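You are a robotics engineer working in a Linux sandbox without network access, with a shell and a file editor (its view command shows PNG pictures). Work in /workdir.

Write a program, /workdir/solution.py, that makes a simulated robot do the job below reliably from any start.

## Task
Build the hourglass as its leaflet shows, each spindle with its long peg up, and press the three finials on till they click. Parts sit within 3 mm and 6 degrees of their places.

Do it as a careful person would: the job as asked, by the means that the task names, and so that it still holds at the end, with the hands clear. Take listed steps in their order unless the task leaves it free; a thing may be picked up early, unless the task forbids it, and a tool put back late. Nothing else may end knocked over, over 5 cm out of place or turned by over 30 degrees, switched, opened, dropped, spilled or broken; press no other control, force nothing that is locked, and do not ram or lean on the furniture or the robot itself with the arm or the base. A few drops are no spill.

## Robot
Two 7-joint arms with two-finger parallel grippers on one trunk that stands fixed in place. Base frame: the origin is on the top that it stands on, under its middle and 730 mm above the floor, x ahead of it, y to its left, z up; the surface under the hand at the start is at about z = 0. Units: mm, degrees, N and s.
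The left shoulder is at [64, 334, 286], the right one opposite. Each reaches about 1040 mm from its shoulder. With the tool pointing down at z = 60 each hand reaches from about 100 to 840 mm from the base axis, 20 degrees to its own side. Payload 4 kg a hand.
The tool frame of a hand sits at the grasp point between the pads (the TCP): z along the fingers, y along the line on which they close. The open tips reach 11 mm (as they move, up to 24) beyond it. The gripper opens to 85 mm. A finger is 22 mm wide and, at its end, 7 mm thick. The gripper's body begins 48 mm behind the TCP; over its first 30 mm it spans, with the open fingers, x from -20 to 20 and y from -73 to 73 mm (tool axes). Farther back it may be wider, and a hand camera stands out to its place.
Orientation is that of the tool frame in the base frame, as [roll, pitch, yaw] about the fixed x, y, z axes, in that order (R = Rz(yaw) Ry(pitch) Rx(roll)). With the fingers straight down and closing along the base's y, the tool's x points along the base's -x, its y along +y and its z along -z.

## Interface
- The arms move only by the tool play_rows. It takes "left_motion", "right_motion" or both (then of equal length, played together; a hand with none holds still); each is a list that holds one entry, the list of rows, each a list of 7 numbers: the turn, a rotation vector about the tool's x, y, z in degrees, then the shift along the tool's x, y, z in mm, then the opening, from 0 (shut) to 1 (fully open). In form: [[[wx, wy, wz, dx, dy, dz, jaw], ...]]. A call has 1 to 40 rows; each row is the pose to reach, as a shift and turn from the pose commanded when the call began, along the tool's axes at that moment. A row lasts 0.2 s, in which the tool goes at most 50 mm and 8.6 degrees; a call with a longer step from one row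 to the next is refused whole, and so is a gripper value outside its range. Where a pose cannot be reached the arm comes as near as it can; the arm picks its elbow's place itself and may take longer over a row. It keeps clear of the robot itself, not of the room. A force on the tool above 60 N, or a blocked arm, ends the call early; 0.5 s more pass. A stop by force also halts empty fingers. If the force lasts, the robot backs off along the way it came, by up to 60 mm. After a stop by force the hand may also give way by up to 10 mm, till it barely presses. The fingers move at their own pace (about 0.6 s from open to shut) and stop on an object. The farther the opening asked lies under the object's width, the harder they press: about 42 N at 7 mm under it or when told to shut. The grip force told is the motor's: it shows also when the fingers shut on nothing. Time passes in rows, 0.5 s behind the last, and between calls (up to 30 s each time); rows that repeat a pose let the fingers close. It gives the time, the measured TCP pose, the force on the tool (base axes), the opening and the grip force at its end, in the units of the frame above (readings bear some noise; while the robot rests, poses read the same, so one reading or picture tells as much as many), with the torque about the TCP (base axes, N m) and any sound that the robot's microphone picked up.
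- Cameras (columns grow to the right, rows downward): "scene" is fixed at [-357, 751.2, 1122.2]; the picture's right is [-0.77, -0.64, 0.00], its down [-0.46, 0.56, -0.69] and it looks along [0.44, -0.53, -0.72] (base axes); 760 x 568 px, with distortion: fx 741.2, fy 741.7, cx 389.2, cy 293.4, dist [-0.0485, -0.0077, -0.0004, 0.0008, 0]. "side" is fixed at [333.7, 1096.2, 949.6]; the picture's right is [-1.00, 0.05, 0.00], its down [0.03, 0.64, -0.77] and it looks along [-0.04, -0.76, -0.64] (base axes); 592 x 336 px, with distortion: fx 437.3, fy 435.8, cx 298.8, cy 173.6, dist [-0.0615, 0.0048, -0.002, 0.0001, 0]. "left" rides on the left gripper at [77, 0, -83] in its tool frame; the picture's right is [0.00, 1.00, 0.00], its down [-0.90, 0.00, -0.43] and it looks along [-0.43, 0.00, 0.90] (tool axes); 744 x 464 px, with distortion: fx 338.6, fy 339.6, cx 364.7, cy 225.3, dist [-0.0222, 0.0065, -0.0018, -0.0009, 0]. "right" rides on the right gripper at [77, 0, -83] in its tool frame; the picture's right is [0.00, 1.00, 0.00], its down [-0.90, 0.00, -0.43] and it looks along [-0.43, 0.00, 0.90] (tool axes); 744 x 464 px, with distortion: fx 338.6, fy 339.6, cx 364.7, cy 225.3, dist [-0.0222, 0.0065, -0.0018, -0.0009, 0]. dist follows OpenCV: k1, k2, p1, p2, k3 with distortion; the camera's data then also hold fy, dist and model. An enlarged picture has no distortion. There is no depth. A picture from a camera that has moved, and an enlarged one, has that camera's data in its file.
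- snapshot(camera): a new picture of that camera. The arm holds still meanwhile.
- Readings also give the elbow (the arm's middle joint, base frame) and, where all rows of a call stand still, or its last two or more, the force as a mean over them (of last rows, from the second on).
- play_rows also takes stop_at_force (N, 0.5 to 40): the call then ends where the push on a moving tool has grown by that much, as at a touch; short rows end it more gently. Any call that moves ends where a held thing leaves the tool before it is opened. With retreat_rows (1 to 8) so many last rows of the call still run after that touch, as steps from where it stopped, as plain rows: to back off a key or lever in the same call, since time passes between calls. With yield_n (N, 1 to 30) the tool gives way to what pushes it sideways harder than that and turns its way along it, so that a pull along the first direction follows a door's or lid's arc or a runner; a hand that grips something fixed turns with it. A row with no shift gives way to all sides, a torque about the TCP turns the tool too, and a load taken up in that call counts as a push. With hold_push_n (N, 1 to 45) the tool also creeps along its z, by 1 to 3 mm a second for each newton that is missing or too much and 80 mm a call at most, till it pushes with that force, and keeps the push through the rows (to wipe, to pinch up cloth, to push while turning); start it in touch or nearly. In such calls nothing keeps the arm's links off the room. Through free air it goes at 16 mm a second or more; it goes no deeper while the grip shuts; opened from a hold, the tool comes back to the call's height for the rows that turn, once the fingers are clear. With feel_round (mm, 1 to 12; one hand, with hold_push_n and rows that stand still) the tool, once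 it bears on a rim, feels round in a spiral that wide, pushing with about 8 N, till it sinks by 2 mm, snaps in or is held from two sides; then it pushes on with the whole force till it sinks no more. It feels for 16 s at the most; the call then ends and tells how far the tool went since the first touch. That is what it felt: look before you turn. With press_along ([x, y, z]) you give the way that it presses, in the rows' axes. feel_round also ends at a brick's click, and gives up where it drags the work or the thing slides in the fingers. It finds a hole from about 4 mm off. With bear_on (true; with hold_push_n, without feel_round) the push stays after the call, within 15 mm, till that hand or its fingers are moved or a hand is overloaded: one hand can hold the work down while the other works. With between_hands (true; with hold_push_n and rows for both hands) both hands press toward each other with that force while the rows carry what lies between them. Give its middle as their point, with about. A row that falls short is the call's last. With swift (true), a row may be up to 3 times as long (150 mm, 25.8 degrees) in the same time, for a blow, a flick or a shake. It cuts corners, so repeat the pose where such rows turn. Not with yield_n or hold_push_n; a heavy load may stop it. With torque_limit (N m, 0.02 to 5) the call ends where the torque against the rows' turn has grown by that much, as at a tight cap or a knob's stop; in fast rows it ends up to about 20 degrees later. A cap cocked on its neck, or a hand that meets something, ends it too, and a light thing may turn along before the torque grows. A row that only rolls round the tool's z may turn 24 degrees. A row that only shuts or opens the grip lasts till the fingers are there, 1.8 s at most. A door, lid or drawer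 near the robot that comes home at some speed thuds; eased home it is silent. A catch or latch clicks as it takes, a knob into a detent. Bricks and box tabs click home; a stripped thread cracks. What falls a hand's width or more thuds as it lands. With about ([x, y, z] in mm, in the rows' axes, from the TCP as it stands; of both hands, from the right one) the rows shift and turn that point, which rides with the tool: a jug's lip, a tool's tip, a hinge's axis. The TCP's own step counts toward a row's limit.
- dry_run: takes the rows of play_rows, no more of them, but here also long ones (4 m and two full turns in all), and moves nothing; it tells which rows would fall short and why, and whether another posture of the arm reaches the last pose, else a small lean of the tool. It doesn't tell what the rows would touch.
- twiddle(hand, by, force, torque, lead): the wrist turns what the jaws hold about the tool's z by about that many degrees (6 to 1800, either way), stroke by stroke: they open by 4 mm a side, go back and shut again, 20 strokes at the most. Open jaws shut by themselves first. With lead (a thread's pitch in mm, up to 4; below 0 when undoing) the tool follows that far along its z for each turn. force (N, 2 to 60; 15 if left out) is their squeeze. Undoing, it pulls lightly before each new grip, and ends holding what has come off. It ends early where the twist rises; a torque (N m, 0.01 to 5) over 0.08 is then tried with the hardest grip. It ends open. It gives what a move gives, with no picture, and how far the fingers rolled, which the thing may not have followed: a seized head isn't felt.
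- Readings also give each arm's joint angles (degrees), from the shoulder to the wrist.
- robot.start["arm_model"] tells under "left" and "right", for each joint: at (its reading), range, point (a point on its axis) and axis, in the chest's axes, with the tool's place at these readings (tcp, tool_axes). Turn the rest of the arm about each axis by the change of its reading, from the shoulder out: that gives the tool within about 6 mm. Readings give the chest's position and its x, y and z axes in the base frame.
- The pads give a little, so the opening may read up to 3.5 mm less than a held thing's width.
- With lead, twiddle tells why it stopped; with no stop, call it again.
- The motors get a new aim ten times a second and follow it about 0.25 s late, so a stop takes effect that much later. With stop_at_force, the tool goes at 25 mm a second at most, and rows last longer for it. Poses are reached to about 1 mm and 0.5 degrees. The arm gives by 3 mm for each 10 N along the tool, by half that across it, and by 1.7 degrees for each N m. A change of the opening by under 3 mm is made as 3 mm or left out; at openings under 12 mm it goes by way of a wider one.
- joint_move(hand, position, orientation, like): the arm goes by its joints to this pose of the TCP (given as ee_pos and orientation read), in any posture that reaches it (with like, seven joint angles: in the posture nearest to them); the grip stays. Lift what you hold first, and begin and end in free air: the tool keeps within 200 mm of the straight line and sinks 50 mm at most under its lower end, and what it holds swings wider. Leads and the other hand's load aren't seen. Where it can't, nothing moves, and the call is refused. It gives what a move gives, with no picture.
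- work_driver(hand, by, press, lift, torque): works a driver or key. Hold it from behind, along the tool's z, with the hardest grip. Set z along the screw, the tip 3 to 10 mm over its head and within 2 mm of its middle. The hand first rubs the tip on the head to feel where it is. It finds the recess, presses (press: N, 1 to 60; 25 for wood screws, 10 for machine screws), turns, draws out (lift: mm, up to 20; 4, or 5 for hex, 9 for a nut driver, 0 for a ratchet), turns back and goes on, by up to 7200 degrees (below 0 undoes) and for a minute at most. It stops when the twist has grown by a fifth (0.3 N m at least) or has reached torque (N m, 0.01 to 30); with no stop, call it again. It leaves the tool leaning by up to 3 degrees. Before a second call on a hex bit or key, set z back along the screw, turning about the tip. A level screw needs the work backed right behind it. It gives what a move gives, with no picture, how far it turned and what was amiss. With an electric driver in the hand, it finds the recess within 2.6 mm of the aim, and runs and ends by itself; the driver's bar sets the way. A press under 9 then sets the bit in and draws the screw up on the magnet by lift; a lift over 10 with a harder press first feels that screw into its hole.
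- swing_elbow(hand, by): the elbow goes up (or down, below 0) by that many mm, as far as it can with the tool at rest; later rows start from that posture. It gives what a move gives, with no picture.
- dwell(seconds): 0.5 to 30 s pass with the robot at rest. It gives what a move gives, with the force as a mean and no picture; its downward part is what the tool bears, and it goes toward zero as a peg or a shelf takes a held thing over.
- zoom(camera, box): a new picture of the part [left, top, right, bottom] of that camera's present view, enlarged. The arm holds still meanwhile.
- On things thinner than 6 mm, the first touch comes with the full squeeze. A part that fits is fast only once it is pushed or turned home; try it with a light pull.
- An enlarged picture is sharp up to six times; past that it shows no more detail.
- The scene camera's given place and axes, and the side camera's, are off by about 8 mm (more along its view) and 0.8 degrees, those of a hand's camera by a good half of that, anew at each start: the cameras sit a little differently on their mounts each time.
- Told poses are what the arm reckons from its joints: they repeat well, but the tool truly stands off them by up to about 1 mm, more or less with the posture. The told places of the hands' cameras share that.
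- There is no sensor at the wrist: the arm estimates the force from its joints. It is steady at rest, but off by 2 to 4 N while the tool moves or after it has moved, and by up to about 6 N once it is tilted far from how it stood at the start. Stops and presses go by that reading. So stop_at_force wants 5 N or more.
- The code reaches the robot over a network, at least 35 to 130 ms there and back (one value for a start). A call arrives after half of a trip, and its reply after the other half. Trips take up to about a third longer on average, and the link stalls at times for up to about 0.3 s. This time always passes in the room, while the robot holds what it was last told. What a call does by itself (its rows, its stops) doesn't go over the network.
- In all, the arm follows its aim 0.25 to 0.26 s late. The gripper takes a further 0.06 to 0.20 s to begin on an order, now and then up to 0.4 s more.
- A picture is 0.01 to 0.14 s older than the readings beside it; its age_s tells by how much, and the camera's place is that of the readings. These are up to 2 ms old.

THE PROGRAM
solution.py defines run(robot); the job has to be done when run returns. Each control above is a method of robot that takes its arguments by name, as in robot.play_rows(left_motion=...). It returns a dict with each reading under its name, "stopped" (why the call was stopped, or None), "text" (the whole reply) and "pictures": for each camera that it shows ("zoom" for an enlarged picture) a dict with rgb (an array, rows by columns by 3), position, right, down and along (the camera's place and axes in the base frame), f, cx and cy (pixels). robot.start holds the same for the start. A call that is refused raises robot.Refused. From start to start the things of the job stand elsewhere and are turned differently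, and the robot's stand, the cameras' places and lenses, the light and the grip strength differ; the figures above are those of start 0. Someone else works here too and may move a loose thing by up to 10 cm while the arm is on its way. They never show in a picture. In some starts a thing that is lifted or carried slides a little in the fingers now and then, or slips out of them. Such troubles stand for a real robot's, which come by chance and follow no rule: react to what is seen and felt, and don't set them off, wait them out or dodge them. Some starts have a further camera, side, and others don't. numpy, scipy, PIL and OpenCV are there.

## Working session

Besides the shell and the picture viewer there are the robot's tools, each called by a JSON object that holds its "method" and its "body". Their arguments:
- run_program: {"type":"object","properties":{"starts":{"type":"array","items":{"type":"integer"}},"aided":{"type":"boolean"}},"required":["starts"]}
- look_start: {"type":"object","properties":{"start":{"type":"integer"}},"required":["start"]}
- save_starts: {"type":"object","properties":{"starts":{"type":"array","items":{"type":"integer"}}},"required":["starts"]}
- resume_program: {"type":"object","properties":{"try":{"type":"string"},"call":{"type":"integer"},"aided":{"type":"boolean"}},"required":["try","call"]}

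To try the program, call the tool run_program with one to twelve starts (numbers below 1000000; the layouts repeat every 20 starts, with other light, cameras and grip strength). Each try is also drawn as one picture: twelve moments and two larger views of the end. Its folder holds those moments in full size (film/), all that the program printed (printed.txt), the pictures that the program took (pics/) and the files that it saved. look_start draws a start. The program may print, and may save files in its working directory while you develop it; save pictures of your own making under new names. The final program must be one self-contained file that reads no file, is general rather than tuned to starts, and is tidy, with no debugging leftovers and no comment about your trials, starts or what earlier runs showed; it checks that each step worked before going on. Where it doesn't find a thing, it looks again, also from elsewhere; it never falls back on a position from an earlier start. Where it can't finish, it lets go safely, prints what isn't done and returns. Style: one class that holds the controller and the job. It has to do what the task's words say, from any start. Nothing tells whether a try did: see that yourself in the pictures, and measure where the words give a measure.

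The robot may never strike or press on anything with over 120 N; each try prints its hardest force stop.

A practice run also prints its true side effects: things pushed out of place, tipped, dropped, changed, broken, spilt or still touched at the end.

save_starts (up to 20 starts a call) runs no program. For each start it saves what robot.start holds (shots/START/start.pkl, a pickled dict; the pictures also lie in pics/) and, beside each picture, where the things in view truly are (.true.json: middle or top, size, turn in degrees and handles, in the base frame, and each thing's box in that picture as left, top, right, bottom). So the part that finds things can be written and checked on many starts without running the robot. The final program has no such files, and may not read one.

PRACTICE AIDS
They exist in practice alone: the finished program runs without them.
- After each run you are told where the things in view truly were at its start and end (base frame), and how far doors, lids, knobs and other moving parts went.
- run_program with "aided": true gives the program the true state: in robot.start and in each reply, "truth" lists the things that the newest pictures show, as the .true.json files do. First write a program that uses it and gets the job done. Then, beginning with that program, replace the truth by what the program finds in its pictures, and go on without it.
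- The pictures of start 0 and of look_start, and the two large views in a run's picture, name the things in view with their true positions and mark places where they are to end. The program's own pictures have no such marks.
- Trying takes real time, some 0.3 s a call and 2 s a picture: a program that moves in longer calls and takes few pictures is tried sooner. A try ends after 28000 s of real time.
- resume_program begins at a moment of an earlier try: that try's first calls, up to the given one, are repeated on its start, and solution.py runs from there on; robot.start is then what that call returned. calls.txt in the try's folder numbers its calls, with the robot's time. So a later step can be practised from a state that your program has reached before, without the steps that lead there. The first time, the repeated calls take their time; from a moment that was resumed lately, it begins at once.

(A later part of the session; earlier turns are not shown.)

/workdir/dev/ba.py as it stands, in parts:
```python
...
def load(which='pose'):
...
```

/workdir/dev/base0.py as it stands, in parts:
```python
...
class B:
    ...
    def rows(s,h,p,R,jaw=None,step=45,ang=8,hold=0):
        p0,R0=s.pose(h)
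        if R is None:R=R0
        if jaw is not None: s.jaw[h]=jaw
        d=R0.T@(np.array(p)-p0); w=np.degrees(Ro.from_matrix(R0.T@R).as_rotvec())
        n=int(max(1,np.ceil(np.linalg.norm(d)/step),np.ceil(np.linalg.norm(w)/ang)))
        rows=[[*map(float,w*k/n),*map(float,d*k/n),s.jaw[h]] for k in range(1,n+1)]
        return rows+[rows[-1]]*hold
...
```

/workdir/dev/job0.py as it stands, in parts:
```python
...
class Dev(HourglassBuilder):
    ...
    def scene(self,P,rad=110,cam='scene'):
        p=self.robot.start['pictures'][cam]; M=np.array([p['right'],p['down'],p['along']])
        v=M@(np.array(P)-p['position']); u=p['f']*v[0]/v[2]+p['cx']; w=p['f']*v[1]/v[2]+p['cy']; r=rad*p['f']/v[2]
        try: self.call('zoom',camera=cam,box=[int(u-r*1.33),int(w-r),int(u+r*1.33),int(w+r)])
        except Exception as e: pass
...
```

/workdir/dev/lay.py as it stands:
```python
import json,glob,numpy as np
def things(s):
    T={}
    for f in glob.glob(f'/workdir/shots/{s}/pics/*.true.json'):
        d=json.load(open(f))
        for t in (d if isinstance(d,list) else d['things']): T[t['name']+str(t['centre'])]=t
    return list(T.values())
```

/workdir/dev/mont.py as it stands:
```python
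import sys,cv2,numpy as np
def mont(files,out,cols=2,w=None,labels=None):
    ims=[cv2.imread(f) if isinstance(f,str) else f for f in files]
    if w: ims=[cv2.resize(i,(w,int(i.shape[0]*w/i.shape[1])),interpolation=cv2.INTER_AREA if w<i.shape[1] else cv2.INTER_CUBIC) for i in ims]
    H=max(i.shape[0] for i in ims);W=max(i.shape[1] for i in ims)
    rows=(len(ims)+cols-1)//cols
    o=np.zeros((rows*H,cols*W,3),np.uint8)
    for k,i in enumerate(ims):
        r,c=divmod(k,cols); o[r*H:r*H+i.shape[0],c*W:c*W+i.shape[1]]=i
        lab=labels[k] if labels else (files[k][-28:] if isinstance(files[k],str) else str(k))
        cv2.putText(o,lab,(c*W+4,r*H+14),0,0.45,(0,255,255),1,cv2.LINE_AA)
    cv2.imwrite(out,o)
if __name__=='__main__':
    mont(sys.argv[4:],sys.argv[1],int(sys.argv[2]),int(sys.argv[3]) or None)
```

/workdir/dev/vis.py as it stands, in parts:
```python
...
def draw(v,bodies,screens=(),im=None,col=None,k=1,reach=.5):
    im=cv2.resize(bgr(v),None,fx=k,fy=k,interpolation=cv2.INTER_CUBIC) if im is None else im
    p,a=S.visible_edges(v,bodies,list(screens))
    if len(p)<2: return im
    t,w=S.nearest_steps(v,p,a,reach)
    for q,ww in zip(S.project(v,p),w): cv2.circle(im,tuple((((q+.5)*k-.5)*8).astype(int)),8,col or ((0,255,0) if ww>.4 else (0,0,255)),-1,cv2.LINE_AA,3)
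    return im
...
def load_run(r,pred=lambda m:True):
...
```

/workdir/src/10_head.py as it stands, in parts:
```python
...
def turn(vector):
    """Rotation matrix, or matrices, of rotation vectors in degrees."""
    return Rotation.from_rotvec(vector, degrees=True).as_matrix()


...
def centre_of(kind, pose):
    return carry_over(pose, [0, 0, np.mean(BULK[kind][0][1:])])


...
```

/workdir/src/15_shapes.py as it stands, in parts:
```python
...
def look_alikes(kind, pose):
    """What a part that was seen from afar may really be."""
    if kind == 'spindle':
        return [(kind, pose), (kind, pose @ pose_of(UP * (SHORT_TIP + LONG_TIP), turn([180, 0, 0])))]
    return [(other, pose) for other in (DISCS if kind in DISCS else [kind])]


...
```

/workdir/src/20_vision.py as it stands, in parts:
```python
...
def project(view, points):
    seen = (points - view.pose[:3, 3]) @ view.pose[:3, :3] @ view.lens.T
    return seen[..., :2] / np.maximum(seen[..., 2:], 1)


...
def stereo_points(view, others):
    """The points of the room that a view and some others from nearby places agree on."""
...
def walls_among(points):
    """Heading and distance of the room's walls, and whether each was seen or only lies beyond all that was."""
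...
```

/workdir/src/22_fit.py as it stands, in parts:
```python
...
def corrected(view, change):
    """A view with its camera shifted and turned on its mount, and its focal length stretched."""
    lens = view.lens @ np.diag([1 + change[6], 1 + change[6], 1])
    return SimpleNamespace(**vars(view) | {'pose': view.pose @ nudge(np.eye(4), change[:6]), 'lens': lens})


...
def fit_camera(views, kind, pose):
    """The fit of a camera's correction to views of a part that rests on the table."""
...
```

View /workdir/v/a.png

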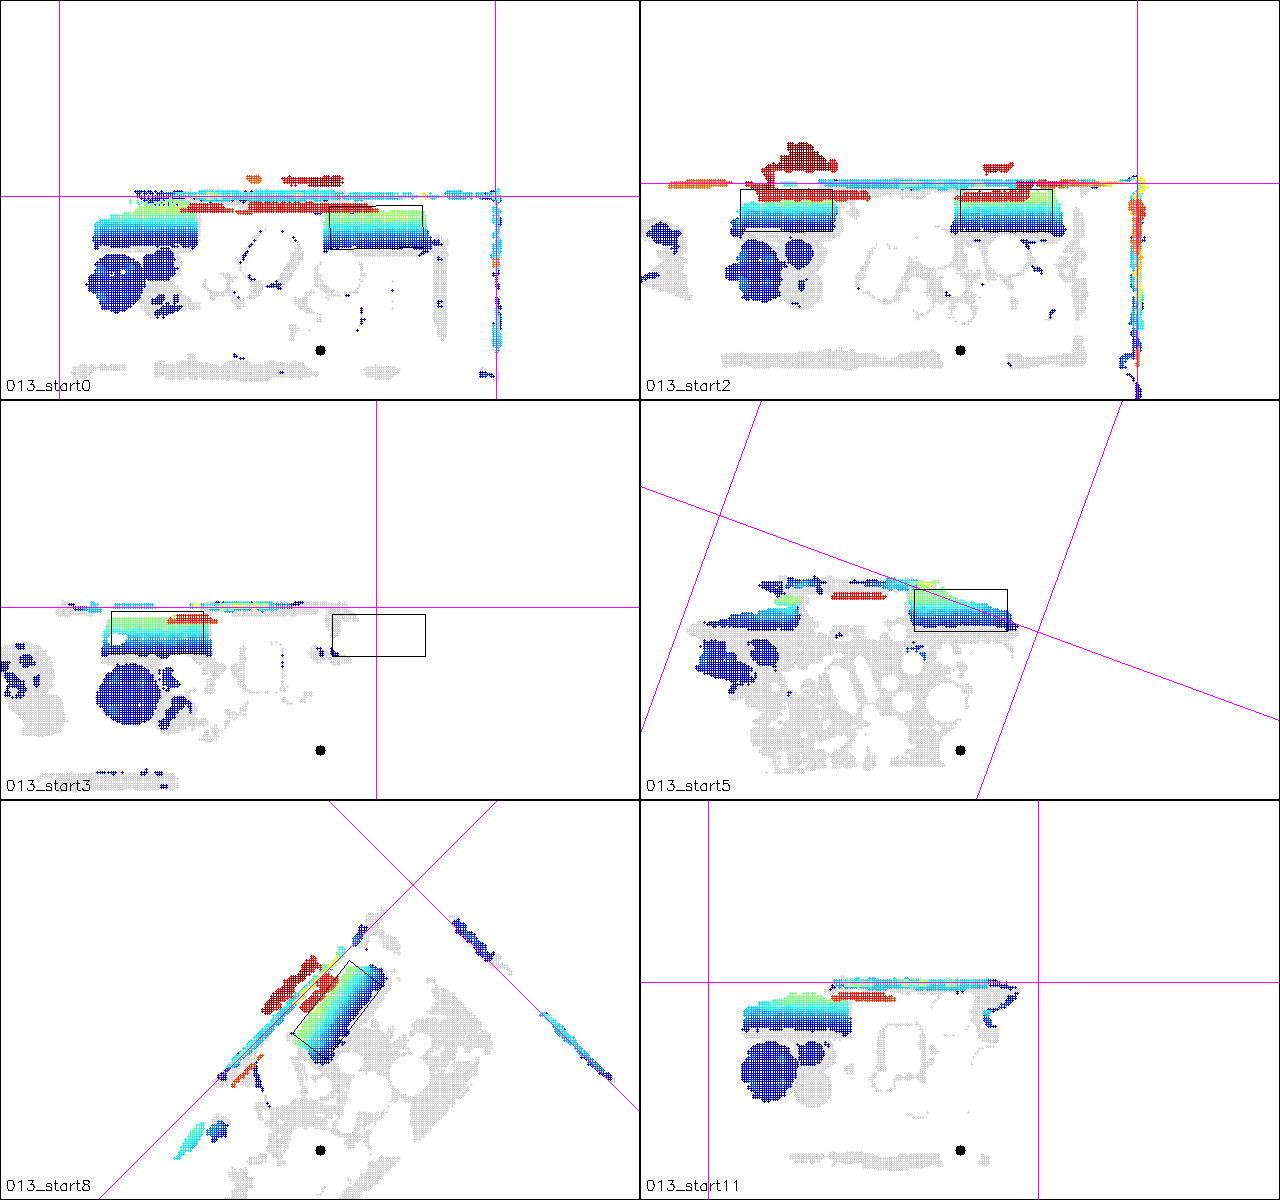

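```bash
cd /workdir && grep -n 'stopped\|Setback' runs/013_start8/log.txt | cut -c1-220 | head -24; n=$(grep -n -m1 'stopped by\|force of' runs/013_start8/log.txt | cut -d: -f1); echo $n; cat runs/013_start8/printed.txt | tail -5; tail -75 runs/013_start8/log.txt | head -50 | cut -c1-200
```

```text
50:  #64 jl t119 240.5 437.8 462.3 F -2.0 -3.2 3.7 w 86.0 (2s) stopped (left hand): the force on the tool passed its limit at 88 N (the readings are from after the stop); th
109:  #113 pr t246 484.5 -463.8 39.3 F -0.5 -0.1 2.3 w 0.0 (3s) stopped in row 2 (right hand): the held thing left the tool; the commanded pose is now the measured one
112:Setback: the right hand has missed the seat.
133:  #132 pr t275 264.9 -234.9 47.8 F -1.0 -0.8 0.1 w 38.0 (3s) stopped in row 6 (right hand): the force on the tool changed by as much as was asked; the commanded pose now l
160:  #153 pr t312 261.8 -236.2 136.7 F 0.4 -0.3 1.0 w 53.2 (4s) stopped in row 7 (right hand): the force on the tool changed by as much as was asked; the commanded pose now l
180:  #167 jl t348 230.1 -72.6 119.3 F 0.7 0.3 0.1 w 0.0 (5s) heard: thud stopped (left hand): the held thing left the tool; the commanded pose is now the measured one
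181:Setback: the spindle has slipped out of the left hand.
309:Setback: neither hand can get at the spindle.
311:Setback: neither hand can get at the spindle.
313:Setback: neither hand can get at the spindle.
315:Setback: neither hand can get at the spindle.
317:Setback: neither hand can get at the spindle.
319:Setback: neither hand can get at the spindle.
321:Setback: neither hand can get at the spindle.
323:Setback: neither hand can get at the spindle.
325:Setback: neither hand can get at the spindle.
327:Setback: neither hand can get at the spindle.
329:Setback: neither hand can get at the spindle.
331:Setback: neither hand can get at the spindle.
333:Setback: neither hand can get at the spindle.
335:Setback: neither hand can get at the spindle.
337:Setback: neither hand can get at the spindle.
339:Setback: neither hand can get at the spindle.
341:Setback: neither hand can get at the spindle.

undone ['spindle', 'top', 'finial', 'finial', 'finial'] sim 644 calls 283 setbacks 22 real 1214 cpu 272
  #256 jr t580 315.2 151.7 212.4 F -0.9 0.4 2.4 w 16.5 (13s)
  #257 jr t584 269.4 104.1 382.5 F -2.0 1.1 0.9 w 16.5 (9s)
  #258 jr t587 303.0 -32.1 291.6 F -1.4 1.5 0.2 w 16.5 (5s)
  #259 jr t590 405.0 -164.4 342.8 F -0.5 1.5 1.4 w 16.5 (6s)
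  #260 jr t593 409.6 -257.7 136.2 F -0.9 0.8 0.7 w 16.5 (6s)
  #261 jl t597 410.0 -136.8 233.0 F 1.9 1.2 0.5 w 40.5 (7s)
  #262 pl t598 410.1 -136.8 233.4 F 1.9 1.1 0.4 w 40.5 (1s)
   LOAD spindle share 0.79 best 0.79 n 604 moved [-2.63  0.34  3.42] 0.6 off [ 0.   0.5 -2. ] tilt 45.6/45
  #264 pl t600 410.8 -145.5 216.9 F 1.4 1.2 -0.4 w 40.5 (3s)
  #265 pl t603 410.0 -186.6 179.0 F 1.0 0.9 -1.0 w 40.5 (6s)
  #266 pl t605 410.1 -185.5 179.9 F 2.7 2.3 0.4 w 17.5 (4s)
  #267 pr t607 409.7 -257.8 136.3 F -0.5 1.3 0.7 w 40.5 (3s)
  #268 pr t608 410.8 -307.6 185.7 F -0.7 0.0 0.1 w 40.5 (3s)
> insert left
  #269 jl t615 206.4 -210.6 333.1 F 0.5 0.5 -0.8 w 17.5 (14s)
  #270 jl t618 196.3 -207.4 207.1 F 1.0 -0.1 -1.4 w 17.5 (6s)
  #271 pl t618 196.7 -207.5 207.0 F 1.1 -0.1 -1.3 w 17.5 (1s)
   LOAD spindle share 0.74 best 0.74 n 561 moved [-0.15 -0.27 -1.66] 0.6 off [ 0.  -0.2 -1.6] tilt 0.8/1
   HOSTS spindle share 0.71 n 283 moved [-1.5   1.26 -1.35] -0.0 off [-0.7  1.3  1. ] yaw -1.3 tilt 0.1/0
  #274 pl t622 218.9 -215.6 183.6 F -0.8 -0.3 -1.0 w 17.5 (3s)
  #275 pl t623 218.4 -216.3 185.0 F 0.7 0.0 -0.8 w 17.5 (1s)
  #276 pl t625 218.1 -216.9 166.1 F 0.9 0.2 6.0 w 17.5 (6s)
   lowered, left [-0.14 -1.13 -2.06]
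  #277 pl t626 217.8 -216.6 166.1 F 0.9 -0.7 4.7 w 17.5 (2s)
  #278 pl t628 217.7 -216.8 166.1 F 1.0 -0.8 -0.2 w 29.2 (5s)
  #279 pl t630 218.4 -215.3 238.7 F 0.2 0.1 -1.7 w 29.2 (3s)
   HOSTS spindle share 0.62 n 413 moved [ 0.04 -0.32  0.5 ] 1.3 off [-0.6  1.   1.5] yaw -0.0 tilt 0.1/0
   PLACED spindle True share 0.74 n 527 tilt 0.0 off [-0.6  0.4  0.4] tilt 0.0/0
> fetch spindle
Setback: neither hand can get at the spindle.
> fetch spindle
Setback: neither hand can get at the spindle.
> fetch spindle
Setback: neither hand can get at the spindle.
> fetch spindle
Setback: neither hand can get at the spindle.
> fetch spindle
Setback: neither hand can get at the spindle.
> fetch spindle
Setback: neither hand can get at the spindle.
> fetch spindle
Setback: neither hand can get at the spindle.
> fetch spindle
Setback: neither hand can get at the spindle.
> fetch spindle
Setback: neither hand can get at the spindle.
> fetch spindle
Setback: neither hand can get at the spindle.
> fetch spindle
Setback: neither hand can get at the spindle.
```

View /workdir/runs/013_start8/film.png

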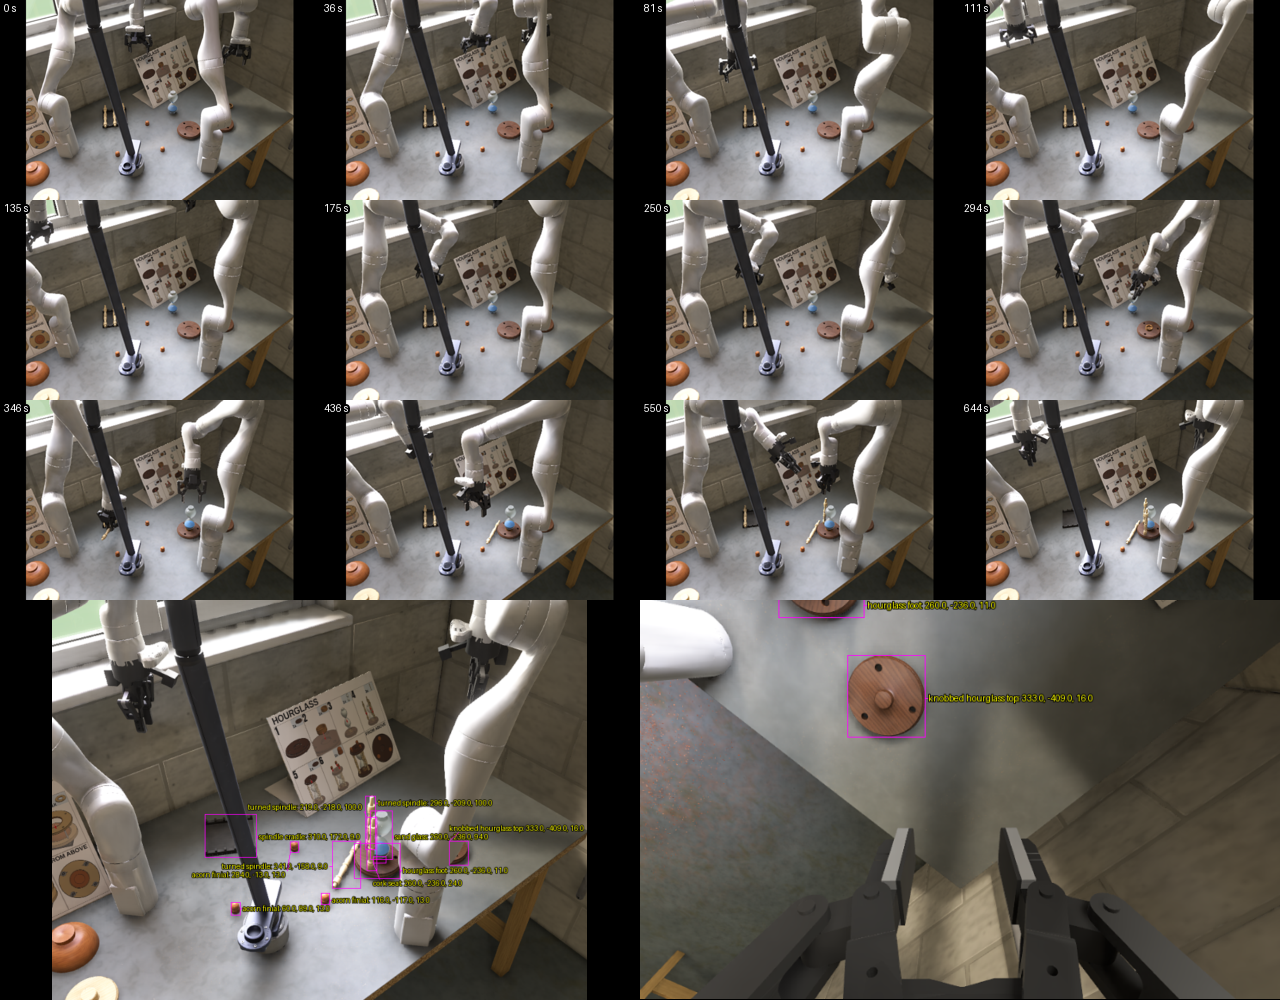

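```bash
cd /workdir && cat > dev/scans.py <<'EOF'
# caches the stereo points of each survey scan of saved runs
from vis import *
def scans_of(r):
    f=r+'/scans.pkl'
    if os.path.exists(f): return pickle.load(open(f,'rb'))
    V=load_run(r,lambda m:m['tag']=='' ); out=[]
    for i in range(0,len(V)-2,3):
        vs=V[i:i+3]
        P=10*np.unique(np.round(S.stereo_points(vs[1],vs[::2])/10),axis=0); c,rad=vs[1].balls
        P=P[(np.linalg.norm(P[:,None]-c,axis=2)-rad).min(1,initial=99)>30]
        out.append(dict(P=P,eye=vs[1].pose,n=vs[1].m['n'],balls=vs[1].balls))
    pickle.dump(out,open(f,'wb')); return out
if __name__=='__main__':
    for r in sys.argv[1:]: print(r,[len(s['P']) for s in scans_of(r)])
EOF
export OMP_NUM_THREADS=1; (python dev/scans.py runs/013_start* > /tmp/a.txt 2>&1 &  python dev/scans.py runs/012_start* runs/011_start* > /tmp/b.txt 2>&1; wait); cat /tmp/a.txt /tmp/b.txt
python - <<'EOF'
import sys; sys.path[:0]=['/workdir/dev']
from lay import things
for s in range(20):
    T=things(s); print(s,[(t['name'][:9],[round(x) for x in t['centre'][:2]],round(t['yaw'])) for t in T if t['name'] in('turned bowl','chuck leaflet','hourglass leaflet')], {t['name'] for t in T}-{'turned bowl','chuck leaflet','hourglass leaflet','hourglass foot','cork seat','sand glass','knobbed hourglass top','turned spindle','acorn finial','spindle cradle'})
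EOF
```

```text
runs/013_start0 [2865, 2993, 2020, 3656, 1348, 5802, 2791, 4781, 6258, 4823, 4852]
runs/013_start11 [4186, 4024, 3506, 4777, 3244, 5476]
runs/013_start2 [4870, 3698, 2072, 4677, 5842, 5870, 9210, 9393, 5065, 6998]
runs/013_start3 [2584, 3892, 5890, 6142, 10645]
runs/013_start5 [11568, 5262, 8158, 4504]
runs/013_start8 [3019, 6751, 7589, 2876, 17603, 1681, 23719, 22024, 6252, 6442]
runs/012_start1 [3736, 2730, 3803, 1867, 2076, 3005, 4712, 7612, 5177, 2868, 4622]
runs/012_start11 [3987, 2772, 2711, 3693, 1788, 5507, 4619, 5535, 8207, 5580]
runs/012_start13 [6620, 5423, 5417, 4720, 6015, 10985, 5308, 11765, 7809, 6855, 12789]
runs/012_start14 [2822, 2610, 3562, 2937, 3743, 4749, 6064, 5819, 5464, 8211, 9627, 5132]
runs/012_start4 [4988, 2955, 3825, 1861, 6032, 6342, 4100, 5116, 5826, 3947, 6376]
runs/012_start8 [2958, 6956, 7054, 3776, 2780, 8380, 1262, 8263, 4103, 8385, 4951]
Traceback (most recent call last):
  File "/workdir/dev/scans.py", line 14, in <module>
    for r in sys.argv[1:]: print(r,[len(s['P']) for s in scans_of(r)])
                                                         ~~~~~~~~^^^
  File "/workdir/dev/scans.py", line 6, in scans_of
    V=load_run(r,lambda m:m['tag']=='' ); out=[]
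  File "/workdir/dev/vis.py", line 40, in load_run
    v=loadv(f); v.told=v.pose; v.slack=np.r_[m['slack'],m['slack'][0]/400][:7]; v.lens=m.get('lens',v.lens); v.hand=m['hand']; v.pose=m['pose']; v.fingers=m['fingers']; v.balls=m['balls']; v.blind=S.covered_by(v,*v.balls); v.m=m; v.file=f; out.append(v)
                                             ~^^^^^^^^^
KeyError: 'slack'
0 [('hourglass', [558, -257], -89)] set()
1 [('hourglass', [623, -284], -90)] set()
2 [('turned bo', [435, 720], -90), ('chuck lea', [634, 790], -90), ('hourglass', [634, -210], -90)] set()
3 [('chuck lea', [534, 740], -90), ('hourglass', [521, -269], -90), ('turned bo', [335, 670], -90)] set()
4 [('hourglass', [634, -310], -90), ('turned bo', [435, 620], -90)] set()
5 [('hourglass', [633, -5], -90)] set()
6 [('hourglass', [590, -221], -85), ('turned bo', [435, 770], -90)] set()
7 [('hourglass', [564, -466], -89)] set()
8 [('hourglass', [637, -81], -38)] set()
9 [('hourglass', [411, -684], -104)] set()
10 [('hourglass', [648, -69], -49)] set()
11 [] set()
12 [('hourglass', [622, -61], -45)] set()
13 [('hourglass', [605, -286], -94)] set()
14 [('hourglass', [628, -684], -89), ('turned bo', [435, 270], -90)] set()
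15 [('hourglass', [469, -347], -81)] set()
16 [('hourglass', [534, -360], -90)] set()
17 [('hourglass', [584, -260], -90)] set()
18 [('hourglass', [626, -268], -88)] set()
19 [('hourglass', [619, -269], -91)] set()
```

```bash
cd /workdir && python - <<'EOF'
import cv2,numpy as np,json,glob
ims=[]
for s in range(20):
    f=glob.glob(f'shots/{s}/pics/*scene.png')[0]; im=cv2.resize(cv2.imread(f),(380,284),interpolation=cv2.INTER_AREA); cv2.putText(im,str(s),(5,20),0,.7,(0,255,255),2); ims.append(im)
    d=json.load(open(f[:-4]+'.json')); print(s,np.round(d['position']),np.round(d['along'],2))
cv2.imwrite('v/a.png',np.vstack([np.hstack(ims[i:i+5]) for i in range(0,20,5)]))
EOF
```

```text
0 [-357.  751. 1122.] [ 0.44 -0.53 -0.72]
1 [-257.  603. 1176.] [ 0.42 -0.44 -0.79]
2 [362. 948. 707.] [-0.08 -0.81 -0.59]
3 [-807. 1078. 1088.] [ 0.64 -0.54 -0.55]
4 [ 138. -729.  799.] [ 0.29  0.66 -0.7 ]
5 [163. 855. 729.] [ 0.12 -0.71 -0.69]
6 [-90.   3. 798.] [ 0.47  0.02 -0.88]
7 [-68. 330. 938.] [ 0.36 -0.53 -0.76]
8 [-703. -233.  968.] [ 0.77  0.09 -0.63]
9 [-402. -946.  696.] [ 0.61  0.49 -0.62]
10 [-1063.   100.  1228.] [ 0.77 -0.12 -0.63]
11 [-88. -10. 801.] [ 0.5  -0.07 -0.86]
12 [-330. -112.  822.] [ 0.63 -0.16 -0.76]
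13 [559. 944. 777.] [-0.2  -0.82 -0.54]
14 [ -326. -1085.   722.] [ 0.59  0.55 -0.59]
15 [-169.  263.  825.] [ 0.5  -0.38 -0.78]
16 [-202.  312.  906.] [ 0.54 -0.37 -0.75]
17 [  51.  -36. 1079.] [ 0.22  0.02 -0.98]
18 [505. 685. 647.] [-0.21 -0.78 -0.6 ]
19 [733. 468. 771.] [-0.42 -0.53 -0.74]
```

View /workdir/v/a.png

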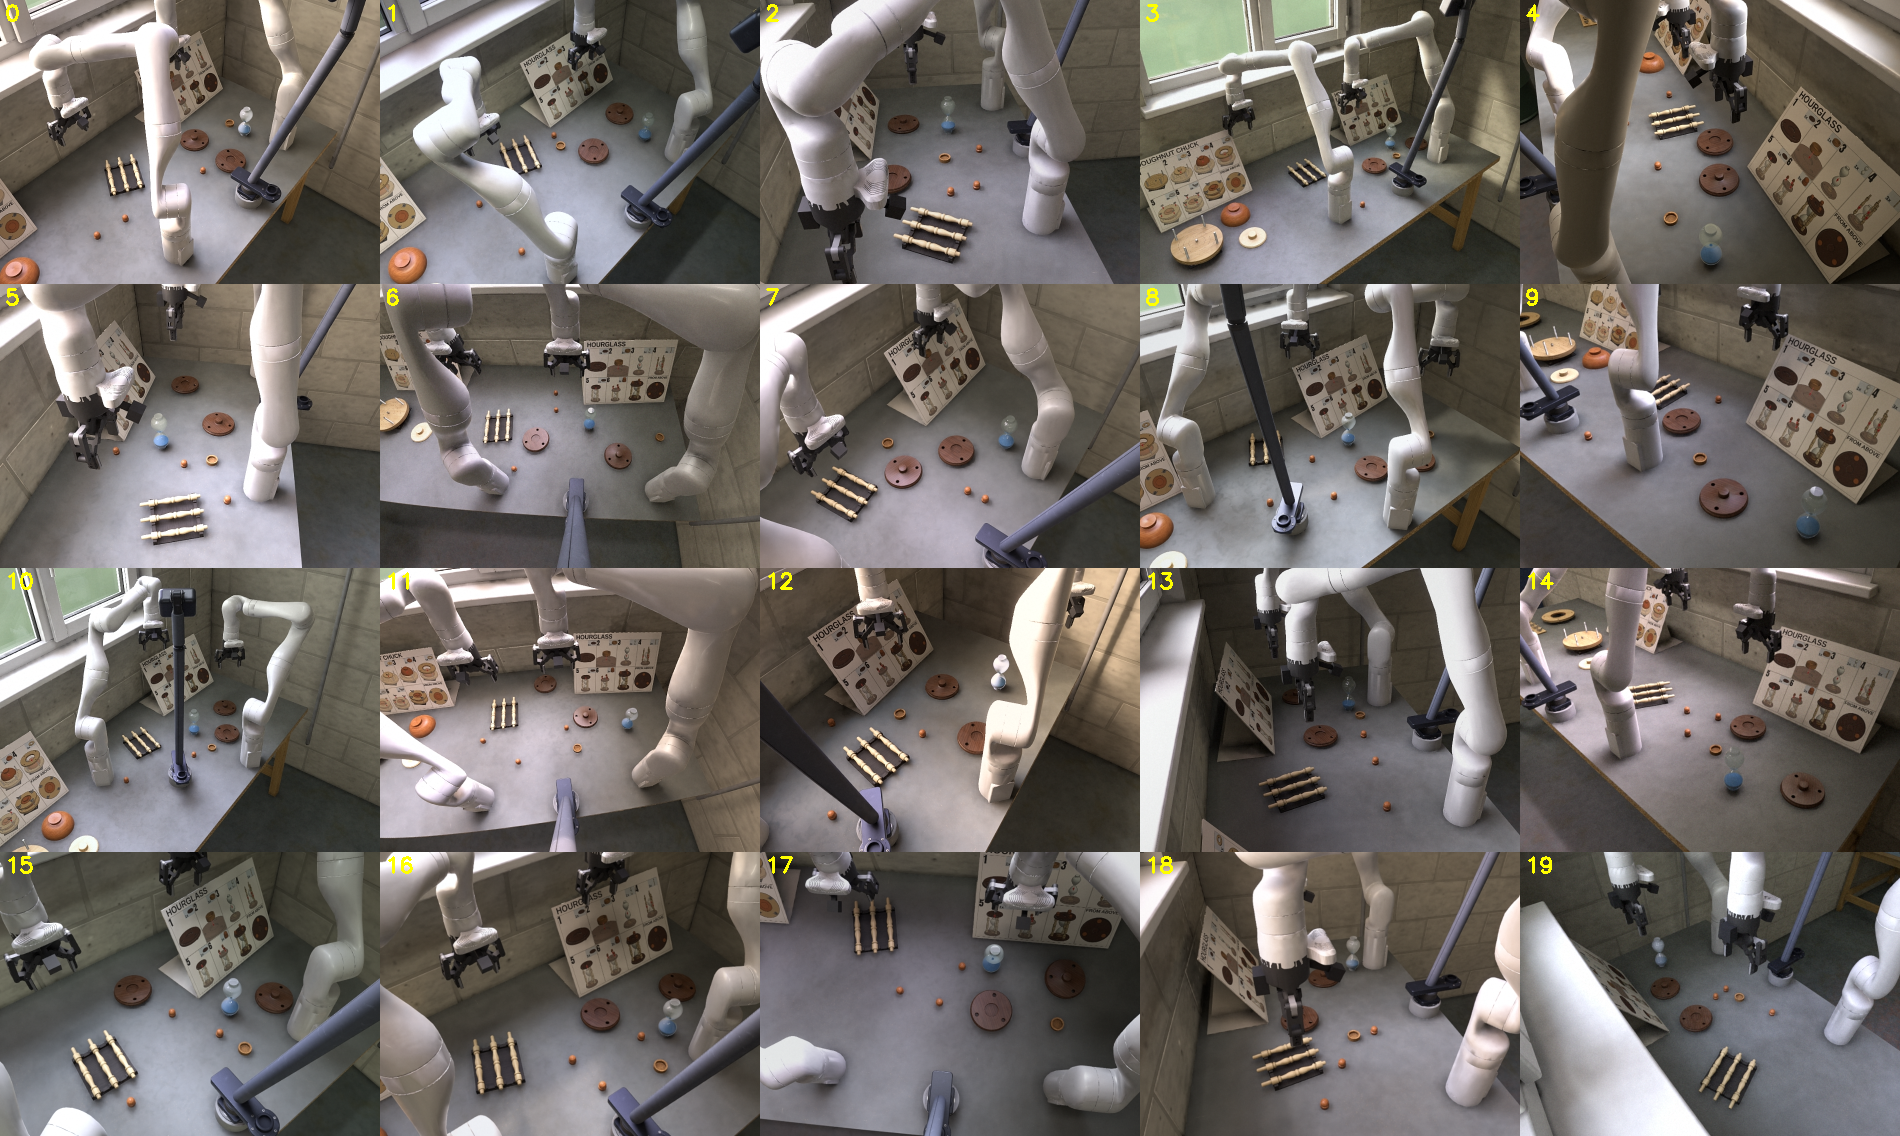

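```bash
cd /workdir && cat > dev/t8.py <<'EOF'
from scans import *
TRUE={0:(0,700,800),1:(0,750,850),2:(0,750,800),3:(0,650,850),4:(0,750,900),5:(0,750,1100),8:(45,550,1150),11:(0,750,850),13:(0,750,850),14:(0,750,1250)}
for r in sorted(glob.glob('runs/01[23]_start*')):
    s=int(r.split('start')[1]); h,d,e=TRUE[s]; P=np.zeros((0,3)); row=[]; row2=[]
    for sc in scans_of(r):
        P=np.r_[P,sc['P']]; Q=P[(P[:,2]>-20)&(P[:,2]<380)]; c=np.unique(Q[:,:2],axis=0)
        a=np.sort(c@S.turn([0,0,h])[:2,0])[::-1]; b=np.sort(c@S.turn([0,0,h-90])[:2,0])[::-1]
        W=S.walls_among(np.unique(P[P[:,2]>-20],axis=0))
        row.append(f"{a[0]-d:.0f}/{a[20]-d:.0f}/{a[60]-d:.0f}"); row2.append(','.join(f"{x}:{y:.0f}" for x,y,s in W if s) or '-')
    print(r[5:],' '.join(row)); print('      ',' | '.join(row2))
EOF
python dev/t8.py
```

```text
012_start1 20/10/10 20/10/10 20/10/10 20/10/10 20/10/10 20/10/10 30/20/10 30/20/10 30/20/10 30/20/10 30/20/20
       -3:750 | -19:690 | -1:745 | -1:745 | -1:745 | 0:745 | 0:745 | -90:855,0:745 | -90:855,0:745 | -90:855,0:745 | -90:855,0:745
012_start11 40/20/10 40/20/10 40/20/10 40/20/10 40/20/10 40/20/10 40/20/10 40/20/20 40/20/20 40/30/20
       -2:735 | -2:735 | -3:735 | -3:735 | -3:735 | -91:840,-1:745 | -91:840,-1:745 | -91:840,-1:745 | -90:845,0:755 | -91:840,-1:760
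012_start13 30/20/10 30/20/10 30/20/10 30/20/10 30/20/10 30/20/10 30/20/10 30/20/20 30/20/20 960/930/30 1190/1120/1080
       -1:750 | 0:755 | 0:755 | 0:755 | 0:755 | -90:950,0:755 | -90:950,0:755 | -90:950,0:755 | -90:950,0:755 | -90:950,0:755 | -90:950,0:750
012_start14 20/10/0 30/10/10 30/10/10 30/10/10 30/10/10 30/10/10 30/10/10 30/10/10 30/20/20 30/20/20 110/30/20 110/30/20
       - | 0:755 | 0:755 | 0:755 | 0:755 | 0:755 | 0:755 | 0:755 | 0:755 | 0:755 | 0:755 | 0:755
012_start4 30/20/10 30/20/10 30/20/10 30/20/10 40/20/10 40/20/10 40/20/10 40/20/20 40/20/20 40/30/20 40/30/20
       21:860 | -3:735 | -2:745 | -2:745 | -2:745 | -90:890,0:755 | -90:890,0:755 | -90:900,0:755 | -90:900,0:755 | -90:900,0:755 | -90:895,0:755
012_start8 23/16/2 23/16/2 23/16/9 23/16/9 23/16/9 23/16/9 23/16/9 86/23/9 86/23/9 86/30/16 86/30/16
       26:585 | 28:575 | 28:575 | 28:575 | 28:575 | 28:575 | 28:575 | 34:570 | 58:530 | -45:1160,45:550 | -45:1160,45:550
013_start0 20/10/0 20/20/10 40/20/10 40/20/10 40/20/10 40/20/20 40/20/20 40/20/20 40/20/20 40/20/20 40/20/20
       - | - | 0:705 | 0:705 | 0:705 | -90:805,0:705 | -90:805,0:705 | -90:805,0:705 | -90:805,0:705 | -90:805,0:705 | -90:805,0:705
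013_start11 40/20/10 40/30/20 40/30/20 40/30/20 40/30/20 40/30/20
       -2:745 | 0:765 | 0:765 | 0:765 | 0:765 | 0:765
013_start2 20/10/-10 20/10/10 20/10/10 20/10/10 20/10/10 20/10/10 30/20/20 40/20/20 40/20/20 40/30/20
       6:740 | 7:755 | 7:755 | 7:755 | 7:755 | -90:800,0:755 | -90:800,0:755 | -90:810,0:760 | -90:810,0:760 | -90:810,0:760
013_start3 20/10/10 20/20/10 20/20/10 30/20/10 30/20/10
       0:655 | 0:655 | 0:655 | 0:655 | 0:655
013_start5 30/20/10 30/20/10 40/30/20 40/30/20
       -20:630 | -20:630 | -20:630 | -20:630
013_start8 23/16/2 30/16/9 30/16/9 30/16/9 51/30/16 51/30/16 51/30/16 51/30/16 51/30/16 51/30/23
       27:565 | 29:565 | 29:565 | 29:565 | - | - | - | -46:1165 | -46:1165 | -45:1160,45:560
```

```bash
cd /workdir && cat > dev/t9.py <<'EOF'
from vis import *
def sets(r):
    V=load_run(r,lambda m:m['tag']=='calibrate'); out=[]
    for v in V:
        kind,pose,_=min(v.m['parts'],key=lambda p:np.linalg.norm(S.project(v,S.centre_of(*p[:2]))-np.array(v.shades.shape[1::-1])/2))
        key=(v.hand,tuple(np.round(pose[:3,3])))
        if not out or out[-1][0]!=key: out.append((key,kind,pose,[]))
        out[-1][3].append(v)
    return [o for o in out if len(o[3])>2]
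if __name__=='__main__':
    r=sys.argv[1]; rows=[]
    for key,kind,pose,vs in sets(r):
        f=max((S.fit_camera(vs,*b) for b in S.look_alikes(kind,pose)),key=lambda f:f.share); print(key[0],f.kind,len(vs),f'{f.share:.2f}',f.correction*[1,1,1,1,1,1,100])
        ims=[cv2.resize(draw(S.corrected(v,f.correction),[(f.kind,f.pose)]),(465,290),interpolation=cv2.INTER_AREA) for v in vs]; ims+=[ims[0]*0]*(4-len(ims)); rows.append(np.hstack(ims))
    cv2.imwrite('v/a.png',np.vstack(rows))
EOF
python dev/t9.py runs/013_start0
```

```text
   camera foot 0.22 [-3.1   5.61 -0.21  1.39  0.84 -0.53  0.27]
   camera top 0.22 [-2.86  4.09 -2.89  0.89  0.8  -0.45  0.53]
left foot 4 0.22 [-3.1   5.61 -0.21  1.39  0.84 -0.53  0.27]
   camera foot 0.73 [ 6.44  1.72 11.64 -0.07  0.18 -0.53 -2.33]
   camera top 0.57 [ 7.01  0.75 30.49  0.2   0.23 -1.43 -9.79]
left foot 4 0.73 [ 6.44  1.72 11.64 -0.07  0.18 -0.53 -2.33]
   camera foot 0.24 [-0.98  3.12 -8.05  0.06  0.31 -0.19  0.82]
   camera top 0.24 [  0.87  -0.94 -12.14  -0.74  -0.09  -0.44   1.37]
right top 4 0.24 [  0.87  -0.94 -12.14  -0.74  -0.09  -0.44   1.37]
   camera foot 0.63 [-0.16 -1.27  6.31  0.32 -0.27 -0.32 -3.64]
   camera top 0.49 [ 2.26  0.21 22.74  1.2  -0.7  -0.66 -9.54]
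right foot 4 0.63 [-0.16 -1.27  6.31  0.32 -0.27 -0.32 -3.64]
   camera seat 0.79 [-2.98 -2.85  8.92 -0.22  0.24 -0.28 -5.32]
right seat 4 0.79 [-2.98 -2.85  8.92 -0.22  0.24 -0.28 -5.32]
```

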